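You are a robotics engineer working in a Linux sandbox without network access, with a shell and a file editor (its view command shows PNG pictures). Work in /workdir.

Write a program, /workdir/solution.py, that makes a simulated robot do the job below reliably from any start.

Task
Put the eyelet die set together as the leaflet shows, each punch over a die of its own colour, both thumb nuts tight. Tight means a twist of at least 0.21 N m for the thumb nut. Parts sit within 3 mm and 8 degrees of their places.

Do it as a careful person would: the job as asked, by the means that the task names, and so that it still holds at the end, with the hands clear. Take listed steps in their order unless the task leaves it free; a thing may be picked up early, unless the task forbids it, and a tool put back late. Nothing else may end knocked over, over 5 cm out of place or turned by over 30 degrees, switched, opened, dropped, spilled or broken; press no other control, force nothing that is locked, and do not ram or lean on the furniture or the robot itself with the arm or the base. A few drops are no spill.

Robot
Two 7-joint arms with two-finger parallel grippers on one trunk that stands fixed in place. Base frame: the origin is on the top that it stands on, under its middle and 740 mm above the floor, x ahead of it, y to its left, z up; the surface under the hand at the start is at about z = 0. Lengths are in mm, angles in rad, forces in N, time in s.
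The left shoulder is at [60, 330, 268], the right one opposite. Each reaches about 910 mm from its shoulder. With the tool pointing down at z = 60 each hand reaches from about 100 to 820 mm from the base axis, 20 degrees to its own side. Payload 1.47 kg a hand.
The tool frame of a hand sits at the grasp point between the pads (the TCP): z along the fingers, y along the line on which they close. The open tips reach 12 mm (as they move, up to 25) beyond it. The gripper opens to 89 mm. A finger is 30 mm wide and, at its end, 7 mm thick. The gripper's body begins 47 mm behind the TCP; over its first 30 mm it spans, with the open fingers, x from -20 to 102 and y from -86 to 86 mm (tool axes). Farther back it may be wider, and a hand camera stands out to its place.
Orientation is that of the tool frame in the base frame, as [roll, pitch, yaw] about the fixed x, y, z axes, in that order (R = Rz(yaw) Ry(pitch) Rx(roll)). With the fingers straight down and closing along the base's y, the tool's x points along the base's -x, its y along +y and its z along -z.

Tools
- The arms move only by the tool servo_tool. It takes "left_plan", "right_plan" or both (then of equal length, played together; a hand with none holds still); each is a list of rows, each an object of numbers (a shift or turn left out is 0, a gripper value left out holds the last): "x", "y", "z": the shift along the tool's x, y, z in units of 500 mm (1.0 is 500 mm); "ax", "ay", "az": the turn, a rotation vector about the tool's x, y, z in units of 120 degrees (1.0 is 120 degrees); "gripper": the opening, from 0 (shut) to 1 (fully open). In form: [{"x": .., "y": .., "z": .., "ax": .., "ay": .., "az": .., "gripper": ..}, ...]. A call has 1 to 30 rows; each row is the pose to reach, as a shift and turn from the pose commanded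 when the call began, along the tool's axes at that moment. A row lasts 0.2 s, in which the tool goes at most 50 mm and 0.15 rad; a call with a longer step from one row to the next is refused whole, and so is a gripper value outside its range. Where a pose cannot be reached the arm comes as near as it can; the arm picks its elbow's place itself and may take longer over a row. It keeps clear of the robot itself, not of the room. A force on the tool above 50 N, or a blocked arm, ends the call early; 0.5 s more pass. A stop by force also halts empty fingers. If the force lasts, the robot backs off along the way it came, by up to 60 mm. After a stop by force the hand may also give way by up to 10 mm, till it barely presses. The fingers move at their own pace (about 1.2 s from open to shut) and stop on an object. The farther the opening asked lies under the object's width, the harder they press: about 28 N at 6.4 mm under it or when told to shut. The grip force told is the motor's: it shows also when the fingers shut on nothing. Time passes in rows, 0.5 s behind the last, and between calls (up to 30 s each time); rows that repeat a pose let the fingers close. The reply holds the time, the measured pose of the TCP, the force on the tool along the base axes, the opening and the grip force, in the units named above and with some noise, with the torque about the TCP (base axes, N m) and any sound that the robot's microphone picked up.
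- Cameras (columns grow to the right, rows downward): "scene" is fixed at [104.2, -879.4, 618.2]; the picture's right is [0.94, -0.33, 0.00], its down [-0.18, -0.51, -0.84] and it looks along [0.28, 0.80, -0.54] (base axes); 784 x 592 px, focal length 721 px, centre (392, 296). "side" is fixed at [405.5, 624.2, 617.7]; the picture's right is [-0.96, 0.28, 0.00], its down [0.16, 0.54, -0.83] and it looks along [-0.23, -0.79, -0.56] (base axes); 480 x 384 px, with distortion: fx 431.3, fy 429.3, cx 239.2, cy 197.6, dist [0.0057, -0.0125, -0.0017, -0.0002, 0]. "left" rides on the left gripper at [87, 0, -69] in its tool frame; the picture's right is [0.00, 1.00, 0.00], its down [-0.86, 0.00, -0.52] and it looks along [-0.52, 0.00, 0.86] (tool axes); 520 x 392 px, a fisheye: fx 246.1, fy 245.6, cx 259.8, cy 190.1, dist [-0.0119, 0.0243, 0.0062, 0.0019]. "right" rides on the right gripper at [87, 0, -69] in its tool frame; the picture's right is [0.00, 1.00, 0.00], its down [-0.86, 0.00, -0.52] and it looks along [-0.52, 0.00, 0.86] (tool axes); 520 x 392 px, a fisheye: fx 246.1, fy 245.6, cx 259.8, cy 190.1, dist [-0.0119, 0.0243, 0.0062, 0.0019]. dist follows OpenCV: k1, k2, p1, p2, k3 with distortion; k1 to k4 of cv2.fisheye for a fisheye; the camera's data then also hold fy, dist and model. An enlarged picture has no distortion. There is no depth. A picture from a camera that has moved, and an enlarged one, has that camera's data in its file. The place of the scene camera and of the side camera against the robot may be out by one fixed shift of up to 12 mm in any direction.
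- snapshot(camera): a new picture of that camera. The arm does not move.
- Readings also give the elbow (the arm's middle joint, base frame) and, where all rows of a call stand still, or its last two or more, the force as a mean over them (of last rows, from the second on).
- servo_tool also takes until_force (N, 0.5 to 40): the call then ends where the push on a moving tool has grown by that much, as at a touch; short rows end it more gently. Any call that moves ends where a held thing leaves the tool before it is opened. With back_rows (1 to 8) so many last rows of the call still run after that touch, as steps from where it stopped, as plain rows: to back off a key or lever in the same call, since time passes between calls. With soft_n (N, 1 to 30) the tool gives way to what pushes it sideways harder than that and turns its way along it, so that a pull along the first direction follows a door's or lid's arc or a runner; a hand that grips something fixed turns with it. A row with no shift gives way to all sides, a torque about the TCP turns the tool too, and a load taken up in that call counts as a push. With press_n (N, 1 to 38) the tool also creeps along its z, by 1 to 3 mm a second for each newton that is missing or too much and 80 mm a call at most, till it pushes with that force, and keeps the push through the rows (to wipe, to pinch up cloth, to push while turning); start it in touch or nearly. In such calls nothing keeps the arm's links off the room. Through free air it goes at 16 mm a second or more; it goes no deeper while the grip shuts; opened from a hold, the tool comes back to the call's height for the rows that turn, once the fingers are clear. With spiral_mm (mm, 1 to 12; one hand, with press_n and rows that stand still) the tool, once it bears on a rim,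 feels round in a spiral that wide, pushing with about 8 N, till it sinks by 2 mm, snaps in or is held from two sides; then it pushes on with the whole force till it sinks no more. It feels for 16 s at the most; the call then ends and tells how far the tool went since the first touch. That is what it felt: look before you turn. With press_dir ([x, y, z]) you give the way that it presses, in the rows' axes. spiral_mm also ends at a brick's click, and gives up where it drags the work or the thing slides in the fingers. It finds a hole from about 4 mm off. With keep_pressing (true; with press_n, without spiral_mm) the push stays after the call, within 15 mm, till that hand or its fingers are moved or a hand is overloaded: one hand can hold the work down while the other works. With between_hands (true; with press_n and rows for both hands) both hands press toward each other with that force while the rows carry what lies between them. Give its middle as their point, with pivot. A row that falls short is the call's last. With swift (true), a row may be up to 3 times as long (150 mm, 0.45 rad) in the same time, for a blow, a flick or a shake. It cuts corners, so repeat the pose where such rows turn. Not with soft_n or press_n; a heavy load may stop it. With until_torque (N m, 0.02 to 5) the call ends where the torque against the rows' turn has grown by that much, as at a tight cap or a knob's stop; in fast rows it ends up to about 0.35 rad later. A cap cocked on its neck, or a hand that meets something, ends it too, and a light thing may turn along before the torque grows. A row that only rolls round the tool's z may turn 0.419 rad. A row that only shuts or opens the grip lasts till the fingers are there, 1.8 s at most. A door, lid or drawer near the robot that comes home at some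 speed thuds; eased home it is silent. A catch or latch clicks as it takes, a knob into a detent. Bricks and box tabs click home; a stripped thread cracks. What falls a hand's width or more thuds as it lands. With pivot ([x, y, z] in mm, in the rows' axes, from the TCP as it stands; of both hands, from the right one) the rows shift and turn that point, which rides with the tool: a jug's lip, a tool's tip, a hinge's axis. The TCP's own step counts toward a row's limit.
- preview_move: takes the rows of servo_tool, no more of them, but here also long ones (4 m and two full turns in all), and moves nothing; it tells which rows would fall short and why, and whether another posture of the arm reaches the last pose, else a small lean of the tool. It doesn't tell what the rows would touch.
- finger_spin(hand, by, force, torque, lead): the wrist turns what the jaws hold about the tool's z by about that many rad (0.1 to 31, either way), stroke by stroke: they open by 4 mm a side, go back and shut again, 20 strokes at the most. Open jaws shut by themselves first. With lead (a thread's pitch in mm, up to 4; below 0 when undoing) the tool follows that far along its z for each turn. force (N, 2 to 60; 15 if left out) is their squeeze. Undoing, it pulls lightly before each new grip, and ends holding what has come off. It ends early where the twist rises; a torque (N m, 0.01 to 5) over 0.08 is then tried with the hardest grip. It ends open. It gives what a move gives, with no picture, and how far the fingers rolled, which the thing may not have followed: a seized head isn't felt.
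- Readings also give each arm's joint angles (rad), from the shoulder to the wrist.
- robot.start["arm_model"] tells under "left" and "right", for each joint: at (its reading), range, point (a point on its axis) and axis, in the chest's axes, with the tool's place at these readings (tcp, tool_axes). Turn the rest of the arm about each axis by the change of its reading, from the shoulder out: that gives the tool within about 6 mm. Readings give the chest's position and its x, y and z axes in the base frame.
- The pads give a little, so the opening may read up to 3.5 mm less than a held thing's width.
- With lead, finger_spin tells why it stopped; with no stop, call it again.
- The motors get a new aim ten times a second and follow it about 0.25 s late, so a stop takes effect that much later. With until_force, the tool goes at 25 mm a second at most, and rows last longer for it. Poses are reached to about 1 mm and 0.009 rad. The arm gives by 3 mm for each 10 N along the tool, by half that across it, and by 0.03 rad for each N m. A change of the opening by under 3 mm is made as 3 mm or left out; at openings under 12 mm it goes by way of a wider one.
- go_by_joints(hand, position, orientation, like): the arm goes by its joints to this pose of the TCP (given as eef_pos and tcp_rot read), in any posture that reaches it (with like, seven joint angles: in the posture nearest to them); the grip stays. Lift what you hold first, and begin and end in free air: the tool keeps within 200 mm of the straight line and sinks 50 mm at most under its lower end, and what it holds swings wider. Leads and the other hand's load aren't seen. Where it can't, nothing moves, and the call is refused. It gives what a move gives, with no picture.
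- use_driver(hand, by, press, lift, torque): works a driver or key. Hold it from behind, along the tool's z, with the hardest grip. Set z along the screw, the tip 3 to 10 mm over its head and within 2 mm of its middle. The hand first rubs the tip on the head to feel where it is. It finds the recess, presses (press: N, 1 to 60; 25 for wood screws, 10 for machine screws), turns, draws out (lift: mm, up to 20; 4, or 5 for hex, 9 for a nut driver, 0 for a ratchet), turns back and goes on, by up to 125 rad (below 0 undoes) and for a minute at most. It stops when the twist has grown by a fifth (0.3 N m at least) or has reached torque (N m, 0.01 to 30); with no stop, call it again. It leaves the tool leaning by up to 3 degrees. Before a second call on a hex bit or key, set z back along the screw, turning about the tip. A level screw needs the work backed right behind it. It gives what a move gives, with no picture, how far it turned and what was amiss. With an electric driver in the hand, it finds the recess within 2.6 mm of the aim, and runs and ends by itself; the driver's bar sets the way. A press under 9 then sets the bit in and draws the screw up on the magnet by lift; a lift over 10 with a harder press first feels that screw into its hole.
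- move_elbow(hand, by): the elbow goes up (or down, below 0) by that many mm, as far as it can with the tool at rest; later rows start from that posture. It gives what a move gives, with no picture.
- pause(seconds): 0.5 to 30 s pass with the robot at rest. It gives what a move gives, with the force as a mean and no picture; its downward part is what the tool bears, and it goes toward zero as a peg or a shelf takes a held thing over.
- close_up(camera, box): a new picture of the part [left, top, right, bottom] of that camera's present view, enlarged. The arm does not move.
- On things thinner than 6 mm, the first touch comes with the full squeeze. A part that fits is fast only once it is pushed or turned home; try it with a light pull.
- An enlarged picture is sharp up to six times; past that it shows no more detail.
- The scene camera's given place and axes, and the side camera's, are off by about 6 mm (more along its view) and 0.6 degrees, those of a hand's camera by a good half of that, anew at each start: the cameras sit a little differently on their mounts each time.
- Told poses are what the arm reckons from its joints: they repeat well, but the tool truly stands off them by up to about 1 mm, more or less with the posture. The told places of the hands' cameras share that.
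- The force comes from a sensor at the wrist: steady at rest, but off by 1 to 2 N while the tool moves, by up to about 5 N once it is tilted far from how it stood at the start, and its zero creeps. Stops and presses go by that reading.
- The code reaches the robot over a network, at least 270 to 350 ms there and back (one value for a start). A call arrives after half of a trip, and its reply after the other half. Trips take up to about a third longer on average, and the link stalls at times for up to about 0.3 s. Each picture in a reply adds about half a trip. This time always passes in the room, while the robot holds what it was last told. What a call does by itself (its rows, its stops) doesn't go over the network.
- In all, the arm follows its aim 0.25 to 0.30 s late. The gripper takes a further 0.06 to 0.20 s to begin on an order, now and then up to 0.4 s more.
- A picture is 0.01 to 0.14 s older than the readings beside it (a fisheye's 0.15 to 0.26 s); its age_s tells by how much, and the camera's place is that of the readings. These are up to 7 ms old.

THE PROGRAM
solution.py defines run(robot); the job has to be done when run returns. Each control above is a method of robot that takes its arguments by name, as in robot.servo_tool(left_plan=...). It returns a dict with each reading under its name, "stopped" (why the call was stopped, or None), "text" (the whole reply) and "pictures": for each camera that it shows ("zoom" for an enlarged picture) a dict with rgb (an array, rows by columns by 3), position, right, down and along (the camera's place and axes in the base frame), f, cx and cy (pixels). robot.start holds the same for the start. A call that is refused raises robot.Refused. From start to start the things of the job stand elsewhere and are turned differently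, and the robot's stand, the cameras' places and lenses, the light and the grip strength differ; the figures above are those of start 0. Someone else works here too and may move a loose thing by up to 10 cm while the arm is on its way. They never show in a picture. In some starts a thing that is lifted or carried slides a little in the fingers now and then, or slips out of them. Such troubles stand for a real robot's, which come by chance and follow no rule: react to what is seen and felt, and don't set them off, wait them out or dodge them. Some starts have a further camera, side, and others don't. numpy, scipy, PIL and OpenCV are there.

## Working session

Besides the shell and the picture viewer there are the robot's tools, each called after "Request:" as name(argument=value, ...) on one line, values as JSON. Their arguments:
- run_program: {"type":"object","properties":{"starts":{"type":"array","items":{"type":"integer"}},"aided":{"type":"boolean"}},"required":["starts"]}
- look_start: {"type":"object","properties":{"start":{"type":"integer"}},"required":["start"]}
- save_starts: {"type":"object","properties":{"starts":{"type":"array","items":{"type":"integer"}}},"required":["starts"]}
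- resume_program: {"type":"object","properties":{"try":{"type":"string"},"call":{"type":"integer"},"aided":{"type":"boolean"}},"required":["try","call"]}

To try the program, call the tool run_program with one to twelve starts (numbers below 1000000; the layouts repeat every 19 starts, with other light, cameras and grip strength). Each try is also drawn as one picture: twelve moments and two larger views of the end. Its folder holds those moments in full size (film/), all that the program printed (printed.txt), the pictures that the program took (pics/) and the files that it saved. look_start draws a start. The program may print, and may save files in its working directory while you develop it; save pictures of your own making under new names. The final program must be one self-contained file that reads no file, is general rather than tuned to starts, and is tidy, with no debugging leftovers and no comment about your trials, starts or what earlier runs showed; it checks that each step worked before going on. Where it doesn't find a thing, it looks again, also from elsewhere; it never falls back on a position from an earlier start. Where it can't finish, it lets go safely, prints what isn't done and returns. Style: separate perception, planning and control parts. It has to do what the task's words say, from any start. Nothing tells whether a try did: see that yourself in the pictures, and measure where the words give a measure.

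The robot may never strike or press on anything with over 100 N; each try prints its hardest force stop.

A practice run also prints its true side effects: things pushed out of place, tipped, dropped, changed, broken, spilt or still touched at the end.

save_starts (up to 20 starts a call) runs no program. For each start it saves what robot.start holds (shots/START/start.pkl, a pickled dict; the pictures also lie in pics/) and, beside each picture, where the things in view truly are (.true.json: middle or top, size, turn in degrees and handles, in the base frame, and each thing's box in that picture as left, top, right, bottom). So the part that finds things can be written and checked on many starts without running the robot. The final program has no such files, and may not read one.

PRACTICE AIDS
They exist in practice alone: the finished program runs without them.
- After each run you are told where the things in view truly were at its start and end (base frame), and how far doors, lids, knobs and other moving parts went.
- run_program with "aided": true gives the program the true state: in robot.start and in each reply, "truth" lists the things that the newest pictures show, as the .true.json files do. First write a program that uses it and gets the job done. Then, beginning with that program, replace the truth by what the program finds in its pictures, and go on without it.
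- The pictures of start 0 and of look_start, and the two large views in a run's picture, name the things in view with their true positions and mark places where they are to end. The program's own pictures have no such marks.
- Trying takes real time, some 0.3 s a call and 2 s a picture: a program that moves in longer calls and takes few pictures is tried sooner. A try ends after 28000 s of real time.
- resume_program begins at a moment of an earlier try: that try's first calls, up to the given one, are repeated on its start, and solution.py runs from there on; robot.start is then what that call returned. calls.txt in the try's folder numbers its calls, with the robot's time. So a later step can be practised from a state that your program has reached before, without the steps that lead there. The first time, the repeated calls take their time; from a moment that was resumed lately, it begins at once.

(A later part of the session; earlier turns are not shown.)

```bash
cd /workdir && wc -l src/*.py && cat src/00_head.py src/10_geometry.py src/20_shapes.py
```

```text
   21 src/00_head.py
  138 src/10_geometry.py
  215 src/20_shapes.py
   60 src/25_robot_model.py
  121 src/30_view.py
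   79 src/31_fit.py
  180 src/32_search.py
  146 src/33_find.py
   54 src/40_kinematics.py
  130 src/41_routes.py
  103 src/50_arm.py
 1247 total
"""Put the eyelet die set together as its leaflet shows.

The hand cameras survey the bench, and every thing is found by laying a model of its edges over
several pictures.  Each part is then looked at closely, taken with a grasp that is clear of its
neighbours both where it lies and where it goes, set in under a light force guard and checked.
A part that cannot go straight in is first laid down in a better way, and one that is lost is
looked for again.

Sections: geometry, models, perception, planning, control, the job.
Lengths are in mm, angles in rad and forces in N; poses are 4 x 4 matrices in the base frame.
"""

import functools
import itertools
from dataclasses import dataclass, field, replace

import cv2
import numpy as np
from scipy import ndimage
from scipy.spatial.transform import Rotation


# ======================================================================================
# Geometry
# ======================================================================================

X, Y, Z = np.eye(3)


def norm(vectors):
    return np.linalg.norm(vectors, axis=-1)


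def unit(vectors):
    vectors = np.asarray(vectors, float)
    return vectors / np.maximum(norm(vectors), 1e-9)[..., None]


def dot(a, b):
    return np.sum(a * b, axis=-1)


def pose(rotation=np.eye(3), position=(0.0, 0.0, 0.0)):
    """One pose, or a stack of poses."""
    rotation, position = np.asarray(rotation, float), np.asarray(position, float)
    result = np.zeros(np.broadcast_shapes(rotation.shape[:-2], position.shape[:-1]) + (4, 4))
    result[..., :3, :3], result[..., :3, 3], result[..., 3, 3] = rotation, position, 1.0
    return result


def shift(x=0.0, y=0.0, z=0.0):
    return pose(position=np.stack(np.broadcast_arrays(x, y, z), -1))


def turn(axis, angle):
    vectors = np.asarray(axis, float) * np.asarray(angle, float)[..., None]
    matrices = Rotation.from_rotvec(vectors.reshape(-1, 3)).as_matrix()
    return pose(matrices.reshape(vectors.shape[:-1] + (3, 3)))


def inverse(frame):
    back = np.swapaxes(frame[..., :3, :3], -1, -2)
    return pose(back, -(back @ frame[..., :3, 3:])[..., 0])


def rotate(frame, vectors):
    return np.asarray(vectors) @ np.swapaxes(frame[..., :3, :3], -1, -2)


def apply(frame, points):
    offset = frame[..., None, :3, 3] if frame.ndim > 2 else frame[:3, 3]
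    return rotate(frame, points) + offset


def rotation_vector(frame):
    vectors = Rotation.from_matrix(frame[..., :3, :3].reshape(-1, 3, 3)).as_rotvec()
    return vectors.reshape(frame.shape[:-2] + (3,))


def from_twist(twist):
    """The pose made of a shift twist[:3] and a rotation vector twist[3:]."""
    return pose(Rotation.from_rotvec(twist[3:]).as_matrix(), twist[:3])


def frame_along(axis, toward, position=(0.0, 0.0, 0.0)):
    """Poses whose z is the axis and whose x points toward the given direction as far as it can."""
    axis, toward = np.broadcast_arrays(unit(axis), np.asarray(toward, float) + [1e-6, 2e-6, 0.0])
    across = unit(np.cross(axis, toward))
    return pose(np.stack([np.cross(across, axis), across, axis], -1), position)


def direction(tilt, heading):
    tilt, heading = np.broadcast_arrays(tilt, heading)
    level = np.sin(tilt)
    return np.stack([level * np.cos(heading), level * np.sin(heading), np.cos(tilt)], -1)


def circle_angles(count):
    return np.arange(count) * (2 * np.pi / count)


def grid(*axes):
    return np.stack(np.meshgrid(*axes, indexing="ij"), -1).reshape(-1, len(axes)).astype(float)


@dataclass
class Solid:
    """A box, or a cylinder about z when the radius is given.  A floor is meant to be neared."""

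    frame: np.ndarray
    half: np.ndarray
    radius: float = 0.0
    floor: bool = False

    def moved(self, frame):
        return Solid(frame @ self.frame, self.half, self.radius, self.floor)

    def distance(self, points):
        local = (points - self.frame[:3, 3]) @ self.frame[:3, :3]
        x, y, z = (np.abs(local[..., i]) - self.half[i] for i in range(3))
        side = np.hypot(np.maximum(x, 0), np.maximum(y, 0)) + np.minimum(np.maximum(x, y), 0)
        side -= self.radius
        return np.hypot(np.maximum(side, 0), np.maximum(z, 0)) + np.minimum(np.maximum(side, z), 0)

    def corners(self):
        rim = direction(np.pi / 2, circle_angles(16)) * self.radius if self.radius else np.zeros(3)
        ends = grid([-1, 1], [-1, 1], [-1, 1]) * self.half
        return apply(self.frame, np.unique((ends[:, None] + rim).reshape(-1, 3), axis=0))

    def hides(self, eye, points, margin):
        """Whether the solid, grown by the margin, lies between the eye and each point."""
        sides = direction(np.pi / 2, circle_angles(16 if self.radius else 4))
        normals = np.vstack([sides, Z, -Z])
        reach = np.abs(normals) @ self.half + self.radius * norm(normals[:, :2]) + margin
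        local = inverse(self.frame)
        start = apply(local, points) @ normals.T - reach
        slope = normals @ apply(local, eye) - reach - start
        crossing = -start / np.where(np.abs(slope) < 1e-9, 1e-9, slope)
        enter = np.where(slope < -1e-9, crossing, 0).max(-1)
        leave = np.where(slope < -1e-9, 1, crossing).min(-1)
        return np.maximum(enter, 0) < np.minimum(leave, 1)


def box(x, y, z, floor=False):
    """A box from its (low, high) spans."""
    spans = np.array([x, y, z], float)
    return Solid(pose(position=spans.mean(1)), (spans[:, 1] - spans[:, 0]) / 2, floor=floor)


def cylinder(radius, z, x=0.0, y=0.0):
    return Solid(shift(x, y, (z[0] + z[1]) / 2), np.array([0, 0, (z[1] - z[0]) / 2]), radius)


def bar(start, end, radius):
    """A cylinder from one point to another."""
    start, end = np.asarray(start, float), np.asarray(end, float)
    frame = frame_along(end - start, [0.3, 0.5, 0.8], (start + end) / 2)
    return Solid(frame, np.array([0, 0, norm(end - start) / 2]), radius)

# ======================================================================================
# Models
# ======================================================================================

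def rim(radius, z, x=0.0, y=0.0):
    """A level circle as rows of a point and the short piece of edge that it stands for."""
    count = int(np.clip(4 * radius, 12, 48))
    spokes = radius * direction(np.pi / 2, circle_angles(count))
    return np.hstack([spokes + [x, y, z], np.cross(Z, spokes) * 2 * np.pi / count])


def line(start, end, spacing):
    start, end = np.asarray(start, float), np.asarray(end, float)
    count = max(2, int(norm(end - start) / spacing))
    piece = (end - start) / count
    return np.hstack([start + np.outer(np.arange(count) + 0.5, piece), np.tile(piece, (count, 1))])


def top_edges(solid, spacing=4.0):
    corners = apply(solid.frame, solid.half * [[-1, -1, 1], [1, -1, 1], [1, 1, 1], [-1, 1, 1]])
    return np.vstack([line(a, b, spacing) for a, b in zip(corners, np.roll(corners, 1, 0))])


@dataclass(eq=False)
class Shape:
    """A kind of thing: the solids that fill it, its edges, and points that show its colour.

    Mantles are upright cones (x, y, radius, z, radius, z), whose edges depend on the view.
    Holes are (x, y, radius, z of the floor).  Round parts have a profile of (radius, z) corners.
    """

    name: str
    colour: str
    solids: list
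    edges: np.ndarray
    core: np.ndarray
    mantles: list = field(default_factory=list)
    holes: list = field(default_factory=list)
    profile: np.ndarray = None
    grip_radius: float = 0.0
    grip_span: tuple = (0.0, 0.0)

    def hull(self):
        return np.vstack([solid.corners() for solid in self.solids])

    def skin(self):
        """Points all over the sides of a round part."""
        rings = np.vstack([np.linspace(a, b, int(abs(b[1] - a[1]) / 7) + 2)
                           for a, b in zip(self.profile, self.profile[1:])])
        return np.vstack([radius * direction(np.pi / 2, circle_angles(2 * int(radius / 2 + 2))) + z * Z
                          for radius, z in np.unique(rings, axis=0)])

    def height(self):
        return self.hull[:, 2].max()

    @property
    def middle(self):
        return Z * self.height / 2

    def reach(self):
        return norm(self.hull - self.middle).max()

    @property
    def is_round(self):
        return self.profile is not None

    @property
    def has_equal_ends(self):
        return self.is_round and len(self.profile) == 2

    def outline(self, eye):
        """The edges that an eye at this place in the shape's frame can see."""
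        edges = [self.edges]
        for x, y, low_radius, low, high_radius, high in self.mantles:
            away = eye[:2] - [x, y]
            radius = low_radius + (high_radius - low_radius) * (eye[2] - low) / (high - low)
            if abs(radius) < norm(away):
                spread = np.arccos(radius / norm(away))
                for side in direction(np.pi / 2, np.arctan2(away[1], away[0]) + spread * np.r_[-1, 1]):
                    edges.append(line([x, y, low] + low_radius * side,
                                      [x, y, high] + high_radius * side,
                                      1.5 if self.is_round else 5.0))
        edges = np.vstack(edges)
        return edges[~hidden(self.solids, eye, edges[:, :3], -0.45)]


def hidden(solids, eye, points, margin):
    result = np.zeros(len(points), bool)
    for solid in solids:
        result |= solid.hides(eye, points, margin)
    return result


def turned(name, colour, profile, rims, grip_span, bore=0.0):
    """A round part from the (radius, z) corners of its outside and its visible (radius, z) rims."""
    profile = np.array(profile, float)
    sides = [(a, b) for a, b in zip(profile, profile[1:]) if b[1] > a[1]]
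    solids = [cylinder((a[0] + b[0]) / 2, (a[1], b[1])) for a, b in sides]
    core = [rim((min(a[0], b[0]) + (bore or 0.2 * a[0])) / 2, z)[::3, :3]
            for a, b in sides if b[1] - a[1] > 8 for z in np.arange(a[1] + 3, b[1] - 1, 5)]
    return Shape(name, colour, solids, np.vstack([rim(*circle) for circle in rims]), np.vstack(core),
                 mantles=[(0, 0, *a, *b) for a, b in sides if b[1] - a[1] > 3], profile=profile,
                 grip_radius=profile[:, 0].max(), grip_span=grip_span)


def plate(name, colour, length, width, height, holes):
    """A flat part with (x, y, radius) holes."""
    body = box((-length / 2, length / 2), (-width / 2, width / 2), (0, height))
    core = grid(np.linspace(-0.45, 0.45, 14) * length, np.array([-0.3, 0.0, 0.3]) * width, [height])
    for x, y, radius in holes:
        core = core[norm(core[:, :2] - [x, y]) > radius + 2]
    edges = np.vstack([top_edges(body)] + [rim(radius, height, x, y) for x, y, radius in holes])
    return Shape(name, colour, [body], edges, core, grip_radius=width / 2, grip_span=(0, height))


def board(name, length, width, rails, holes=()):
    """A wooden board with rails given by their spans, and (x, y, radius, z) holes in the rails."""
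    solids = [box((-length / 2, length / 2), (-width / 2, width / 2), (0, 9), floor=True)]
    solids += [box(*spans, floor=True) for spans in rails]
    edges = [top_edges(solid) for solid in solids] + [rim(r, z, x, y) for x, y, r, z in holes]
    core = grid(np.linspace(-0.46, 0.46, 7) * length, np.linspace(-0.46, 0.46, 7) * width, [9])
    return Shape(name, "wood", solids, np.vstack(edges), core, holes=[(*hole[:3], 9) for hole in holes])


DIE_BODY = [(5.9, 0), (5.9, 10), (10, 10), (10, 22)]
DIE_RIMS = [(5.4, 0), (10, 10), (9.7, 22)]
PUNCH_HEAD = [(4.95, 32), (9, 32), (9, 44)]
PUNCH_RIMS = [(9, 32), (8.7, 44)]
EYELET_DIE = turned("eyelet die", "silver", DIE_BODY + [(3.5, 22), (2, 26)],
                    DIE_RIMS + [(3.5, 22), (1.9, 26)], (10, 22))
HOOK_DIE = turned("hook die", "gold", DIE_BODY + [(7.5, 22), (7.5, 24)],
                  DIE_RIMS + [(7.5, 24), (5, 24)], (10, 22))
EYELET_PUNCH = turned("eyelet punch", "silver", [(1, 0), (4.95, 7)] + PUNCH_HEAD, PUNCH_RIMS, (32, 44))
HOOK_PUNCH = turned("hook punch", "gold", [(3.5, 0), (4.95, 1.8)] + PUNCH_HEAD,
                    PUNCH_RIMS + [(4, 0.5)], (32, 44))


def sleeve(name, colour, radius, bore, height):
    return turned(name, colour, [(radius, 0), (radius, height)],
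                  grid([radius, bore], [0, height]), (0, height), bore)


SPRING = sleeve("spring", "red", 13.5, 8.6, 44)
COLLAR = sleeve("collar", "white", 13, 8.4, 10)
NUT = sleeve("thumb nut", "black", 14.75, 4.3, 15)

POSTS, ROW = (-75, 75), -2.5
FENCE = plate("edge fence", "green", 110, 14, 16, [(x, 0, 3.5) for x in (-34, 34)])
STRIKER = plate("striker plate", "black", 190, 42, 8, [(x, 0, 8.7) for x in POSTS])
HOLDER = plate("punch holder", "blue", 190, 42, 14,
               [(x, 0, 8.3) for x in POSTS] + [(x, 0, 5.2) for x in (-39, -13, 13)])


def die_shoe():
    shoe = plate("die shoe", "slate", 200, 95, 20, [(x, ROW, 6.3) for x in (-39, -13, 13, 39)])
    for x in POSTS:
        shoe.solids += [cylinder(8, (20, 103), x, ROW), cylinder(4, (103, 120.5), x, ROW)]
        shoe.mantles += [(x, ROW, 8, 30, 8, 101), (x, ROW, 4, 106, 4, 119)]
        shoe.edges = np.vstack([shoe.edges, rim(3.2, 120.5, x, ROW)])
    for x in (-34, 34):
        shoe.solids.append(cylinder(3, (20, 31), x, 32.5))
        shoe.edges = np.vstack([shoe.edges, rim(2.6, 31, x, 32.5)])
    return shoe


def heel_board():
    """The board with the heels that belongs to the job next door."""
    rails = [((x - 16, x + 16), (-80, 80), (9, 20)) for x in (-46, 46)]
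    shape = board("heel board", 178, 178, rails)
    for x, y in grid([-46, 46], [-46, 46]):
        shape.solids.append(box((x - 28, x + 28), (y - 32, y + 32), (18, 28)))
        shape.edges = np.vstack([shape.edges, rim(2.8, 26, x, y - 14), rim(2.8, 26, x, y + 14)])
        shape.core = shape.core[np.abs(shape.core[:, :2] - [x, y]).max(1) > 29]
    return shape


def leaflet(width=425.0, length=312.0):
    """A leaflet on its stand, leaning back along x from its lower edge."""
    face = turn(Y, -np.pi / 3)
    sheet = box((0, length), (-width / 2, width / 2), (-3, 1.5)).moved(face)
    stand = box((8, 200), (-width / 2, width / 2), (0, 3))
    core = grid([6], np.linspace(-0.48, 0.48, 16) * width, [1])
    return Shape("leaflet", "paper", [sheet, stand], top_edges(sheet, 8.0), apply(face, core))


SHOE, HEEL_BOARD, LEAFLET = die_shoe(), heel_board(), leaflet()
RACK = board("plate rack", 208, 188, [((x - 6, x + 6), (-88, 88), (9, 21)) for x in (-45, 45)])
TOOL_BOARD = board("tool board", 208, 188,
                   [((-96, -66), (-88, 88), (9, 19)), ((-43, -13), (-88, 88), (9, 33))],
                   [(x, y, radius, z) for x, radius, z in ((-81, 6.3, 19), (-28, 5.3, 33))
                    for y in (-66, -22, 22, 66)])
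ROUND_PARTS = (EYELET_DIE, HOOK_DIE, EYELET_PUNCH, HOOK_PUNCH, SPRING, COLLAR, NUT)


@dataclass(eq=False)
class Thing:
    """A shape at a pose, with the share of its edges and of its colour that the pictures showed."""

    shape: Shape
    pose: np.ndarray
    match: float = 0.0
    tint: float = 0.0
    evidence: float = 0.0

    @property
    def centre(self):
        return apply(self.pose, self.shape.middle)

    @property
    def solids(self):
        return [solid.moved(self.pose) for solid in self.shape.solids]
```

```bash
cd /workdir && cat src/25_robot_model.py src/30_view.py src/31_fit.py
```

```text
CAMERA_TILT = 0.543
CAMERA = shift(87, 0, -69) @ turn(Y, -CAMERA_TILT) @ turn(Z, np.pi / 2)
FULL_GAP = 88.0
PAD_HALF_WIDTH, PAD_LENGTH = 16.0, 41.0


def tip_reach(gap):
    """How far the finger tips stand beyond the grasp point; the fingers swing on 55 mm links."""
    return np.sqrt(55.0 ** 2 - (gap / 2 - 9) ** 2) - 30


def finger_solids(gap):
    tip, face = tip_reach(gap), gap / 2
    solids = []
    for side in (-1, 1):
        pad, back = np.sort(side * (face + np.array([[0, 6.5], [6.5, 17]])))
        solids.append(box((-PAD_HALF_WIDTH, PAD_HALF_WIDTH), pad, (tip - PAD_LENGTH, tip)))
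        solids.append(box((-9, 9), back, (tip - 55, tip - 8)))
    return solids


def hand_spheres(gap):
    """Rows of x, y, z and radius that cover the gripper and its camera in the tool frame."""
    tip, face = tip_reach(gap), gap / 2
    joint = np.array([0, face + 10.5, tip - 47.5])
    knuckle = [0, np.interp(gap, [0, 27, 45, 88], [47, 61, 68, 81]),
               np.interp(gap, [0, 27, 45, 88], [-45, -51, -56, -75])]
    inner_link = np.linspace(joint, [0, 15, -60], 3)[:, None] + np.outer([-9, 0, 9], X)
    mirrored = [
        (grid([-16, -8, 0, 8, 16], [face, face + 6.5], [tip]), 0.0),
        (grid(np.linspace(-13, 13, 5), [face + 3.25], tip - np.array([3.25, 10, 18, 27, 37])), 3.25),
        (grid([-4, 4], [face + 9.5], tip - np.arange(12, 45, 8)), 4.5),
        (inner_link.reshape(-1, 3), 7.0),
        (np.linspace(joint, knuckle, 4)[1:], 8.5),
        (np.linspace(knuckle, [0, 45, -92], 3)[1:], 10.0),
        (grid([-11, 3, 17], [8, 25, 42], [-59]), 12.5),
        (grid([1], [0.1, 24], [-84, -108]), 32.0),
        (grid([0], [16], [-132, -156]), 38.0),
        (grid([-48], [9], [-91, -103, -115]), 12.0),
        (np.array([[81, 7, -80], [95, 7, -75], [105, 7, -90], [91, 7, -97]]), 9.0),
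    ]
    central = [
        (np.linspace([38, 0, -128], [80, 0, -96], 4), 15.0),
        (grid([0], [0], [-180, -210, -240]), 45.0),
        (np.array([[0, -42, -175]]), 17.0),
    ]
    parts = mirrored + [(points * [1, -1, 1], radius) for points, radius in mirrored] + central
    spheres = np.vstack([np.c_[points, np.full(len(points), radius)] for points, radius in parts])
    spheres[:, 3] += 0.03 * np.clip(-20 - spheres[:, 2], 0, 200)
    return spheres


TABLE = box((-60, 900), (-1200, 1200), (-100, 0), floor=True)
TRUNK = [
    cylinder(48, (0, 100)),
    box((-115, 80), (-26, 26), (95, 124)),
    bar((15, 0, 120), (-60, 0, 700), 26),
    *(cylinder(radius, z, 60, y) for y in (-330, 330) for radius, z in ((66, (0, 14)), (52, (0, 330)))),
]
HEADROOM = box((-60, 900), (-1200, 1200), (-100, 110), floor=True)
# ======================================================================================
# Perception
# ======================================================================================

def ramp(values, zero, one):
    return np.clip((values - zero) / (one - zero), 0, 1)


def sample(image, pixels):
    pixels = np.asarray(pixels, np.float32)
    flat = pixels.reshape(-1, pixels.shape[-2], 2)
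    values = cv2.remap(image, flat, None, cv2.INTER_LINEAR)
    return values.reshape(pixels.shape[:-1] + image.shape[2:])


def gradients(image, blur):
    smooth = cv2.GaussianBlur(np.sqrt(np.float32(image) + 8) * 24, (0, 0), blur)
    return cv2.Scharr(smooth, -1, 1, 0) / 32, cv2.Scharr(smooth, -1, 0, 1) / 32


def band(values, low, high, soft):
    return ramp(values, low - soft, low) * ramp(values, high + soft, high)


COLOURS = {
    "gold": lambda h, s, v: np.max([band(h, 35, 65, 5) * ramp(s, 0.5, 0.62), 0.5 * ramp(v, 1.3, 1.45),
                                    band(h, 47, 72, 5) * ramp(s, 0.08, 0.2)], 0),
    "red": lambda h, s, v: band(h, -8, 10, 6) * ramp(s, 0.2, 0.38),
    "green": lambda h, s, v: band(h, 118, 136, 10) * ramp(s, 0.15, 0.27),
    "blue": lambda h, s, v: band(h, 212, 228, 10) * ramp(s, 0.2, 0.33),
    "slate": lambda h, s, v: band(h, 182, 210, 14) * band(s, 0.085, 0.25, 0.05),
    "wood": lambda h, s, v: band(h, 26, 38, 7) * band(s, 0.26, 0.5, 0.1),
    "paper": lambda h, s, v: ramp(s, 0.22, 0.14) * ramp(v, 1.0, 1.25),
    "white": lambda h, s, v: ramp(s, 0.22, 0.12) * ramp(v, 0.7, 1.15),
    "black": lambda h, s, v: ramp(s, 0.22, 0.12) * ramp(v, 1.0, 0.72),
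    "silver": lambda h, s, v: 0.6 * ramp(s, 0.26, 0.14),
}


@dataclass
class Camera:
    """What is learnt of a hand's camera: how it sits on its mount and how it shows the table."""

    mount: np.ndarray = field(default_factory=lambda: np.eye(4))
    grey: np.ndarray = None

    def balance(self, views):
        pixels = np.vstack([view.image[::8, ::8].reshape(-1, 3) for view in views]) + 1.0
        self.grey = np.ones(3)
        for tolerance in (0.2, 0.08):
            ratios = pixels / self.grey
            self.grey = np.median(pixels[np.ptp(ratios, axis=1) < tolerance * ratios.max(1)], axis=0)


class View:
    """An enlarged picture of a hand's camera, and the pose of the tool when it was taken."""

    def __init__(self, picture, tool, camera, distance):
        self.tool, self.lens = tool, camera
        self.focal, self.centre = picture["f"], np.array([picture["cx"], picture["cy"]]) - 0.5
        self.image = np.asarray(picture["rgb"], np.uint8)
        self.size = np.array(self.image.shape[1::-1])
        self.scale = self.focal / distance

    @property
    def camera(self):
        return self.tool @ CAMERA @ self.lens.mount

    @property
    def eye(self):
        return self.camera[:3, 3]

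    def pixels(self, points):
        return self.project(apply(inverse(self.camera), points))

    def on_level(self, pixels, z):
        """Where the rays of the pixels meet the level z."""
        rays = rotate(self.camera, np.c_[(pixels - self.centre) / self.focal, np.ones(len(pixels))])
        return self.eye + rays * (z - self.eye[2]) / np.minimum(rays[:, 2:], -0.05)

    def tones(self):
        smooth = cv2.GaussianBlur(np.float32(self.image), (0, 0), max(0.8, 0.5 * self.scale))
        tones = cv2.cvtColor(np.float32(smooth / self.lens.grey), cv2.COLOR_RGB2HSV)
        tones[..., 0] = (tones[..., 0] + 30) % 360 - 30
        return tones

    def colour_at(self, name, pixels):
        columns, rows = np.moveaxis(np.clip(np.round(pixels), 0, self.size - 1).astype(int), -1, 0)
        return COLOURS[name](*np.moveaxis(self.tones[rows, columns], -1, 0))

    def project(self, local):
        """Pixels of points that are given in the camera's frame."""
        return local[..., :2] / np.maximum(local[..., 2:], 1.0) * self.focal + self.centre

    def shows(self, pixels, border=3):
        return ((pixels > border) & (pixels < self.size - 1 - border)).all(-1)

    def gradients(self):
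        return gradients(self.image, 0.9)

    def noise(self):
        return float(np.percentile(norm(np.dstack(self.gradients)[::4, ::4]), 40))

    def nearest_edges(self, pixels, normals, reach):
        """Along each normal: the way to the likeliest edge in pixels, and how clear that edge is."""
        steps = np.arange(-np.ceil(2 * reach) - 3, np.ceil(2 * reach) + 3.1, 0.5)
        places = pixels[:, None] + steps[:, None] * normals[:, None]
        dx, dy = (sample(gradient, places) for gradient in self.gradients)
        across = norm(dx * normals[:, None, :1] + dy * normals[:, None, 1:])
        aligned = (across / np.maximum(np.hypot(norm(dx), norm(dy)), 1e-6)) ** 6
        sharp = across - 0.7 * ndimage.minimum_filter1d(across, 13, axis=1)
        clear = (ramp(sharp, 1.2 * self.noise, 2 * self.noise + 4) * aligned)[:, 1:-1]
        left, here, right = across[:, :-2], across[:, 1:-1], across[:, 2:]
        clear *= (here >= left) & (here > right)
        offsets = steps[1:-1] + 0.25 * (left - right) / np.minimum(left - 2 * here + right, -1e-6)
        likely = clear * here ** 0.25 * np.exp(-0.5 * (offsets / reach) ** 2)
        best = np.arange(len(pixels)), likely.argmax(1)
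        return np.clip(offsets[best], steps[0], steps[-1]), clear[best]
def crowding(places, pieces):
    """For each piece of edge in a picture, given in mm: how many of them run along there."""
    ways, headings = places[:, None] - places, unit(pieces)
    along = dot(ways, headings)
    nearness = np.exp(-0.5 * (along ** 2 / 1.5 ** 2 + (dot(ways, ways) - along ** 2) / 0.8 ** 2))
    return np.maximum(1, (nearness * (headings @ headings.T) ** 4) @ norm(pieces) / 3.8)


def edge_errors(thing, view, occluders, reach, pivot):
    """How far the thing's edges lie from the picture's.

    Returns the errors in mm, their weights, the edges' seen lengths, and the errors' slopes
    against a twist of the thing about the pivot and against a twist of the camera.
    """
    to_camera = inverse(view.camera) @ thing.pose
    edges = thing.shape.outline(inverse(to_camera)[:3, 3])
    edges = edges[view.shows(view.project(apply(to_camera, edges[:, :3])))]
    edges = edges[~hidden(occluders, view.eye, apply(thing.pose, edges[:, :3]), -0.4)]
    if not len(edges):
        return np.zeros(0), np.zeros(0), np.zeros(0), np.zeros((0, 12))
    points = apply(to_camera, edges[:, :3])
    pixels, scale = view.project(points), view.focal / points[:, 2]
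    pieces = view.project(points + rotate(to_camera, edges[:, 3:])) - pixels
    normals, lengths = unit(pieces[:, ::-1] * [-1, 1]), norm(pieces) / scale
    if thing.shape.is_round:
        lengths /= crowding(pixels / scale.mean(), pieces / scale.mean())
    offsets, clear = view.nearest_edges(pixels, normals, max(0.8, reach * scale.mean()))
    slope = np.c_[normals, -dot(normals, points[:, :2]) / points[:, 2]]
    to_pivot = inverse(pivot) @ view.camera
    own = rotate(to_pivot, slope)
    slopes = np.hstack([own, np.cross(apply(to_pivot, points), own), -slope, -np.cross(points, slope)])
    return offsets / scale, clear, lengths, slopes


def colours_seen(thing, view, occluders):
    points = apply(thing.pose, thing.shape.core)
    pixels = view.pixels(points)
    seen = view.shows(pixels) & ~hidden(occluders, view.eye, points, -0.4)
    return view.colour_at(thing.shape.colour, pixels[seen])


def colour_weight(shape):
    """How many mm of edge one point of the right colour is worth."""
    return (50 if shape.is_round else 300) / len(shape.core)


def refine(thing, views, freedom, occluders, reaches, pivot=None, mount=None):
    """The thing moved onto the edges in the pictures, looking less far for them each time.

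    The freedom is how far it may be expected to shift along and turn about the pivot's axes, by
    default the base's axes at its centre.  A camera mount that is handed in, and that the views
    share, is corrected along with it.
    """
    thing = Thing(thing.shape, thing.pose)
    pivot = pose(position=thing.centre) if pivot is None else pivot
    spread = np.r_[freedom, np.repeat([4.0, 0.008], 3) * (mount is not None)]
    moved = np.zeros(12)
    if mount is not None:
        moved[6:] = np.r_[mount[:3, 3], rotation_vector(mount)] / spread[6:]
    for reach in reaches:
        errors, clear, lengths, slopes = map(
            np.concatenate, zip(*(edge_errors(thing, view, occluders, reach, pivot) for view in views)))
        slopes *= spread
        step = np.zeros(12)
        for _ in range(3):
            left = errors - slopes @ step
            weights = clear * np.minimum(lengths, 2) / (1 + (left / reach) ** 2) ** 2 / (2 * reach) ** 2
            step = np.linalg.solve(slopes.T * weights @ slopes + np.eye(12),
                                   slopes.T * weights @ errors - moved)
        moved += step
        thing.pose = pivot @ from_twist((step * spread)[:6]) @ inverse(pivot) @ thing.pose
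        if mount is not None:
            mount[:] = mount @ from_twist((step * spread)[6:])
    found = clear * np.exp(-0.5 * ((errors - slopes @ step) / (0.1 + reaches[-1])) ** 2)
    thing.match = found @ lengths / max(lengths.sum(), 1e-6)
    tints = np.concatenate([colours_seen(thing, view, occluders) for view in views])
    thing.tint = tints.mean() if len(tints) else 0.0
    thing.evidence = (found - 0.35) @ lengths + colour_weight(thing.shape) * (tints - 0.5).sum()
    return thing
```

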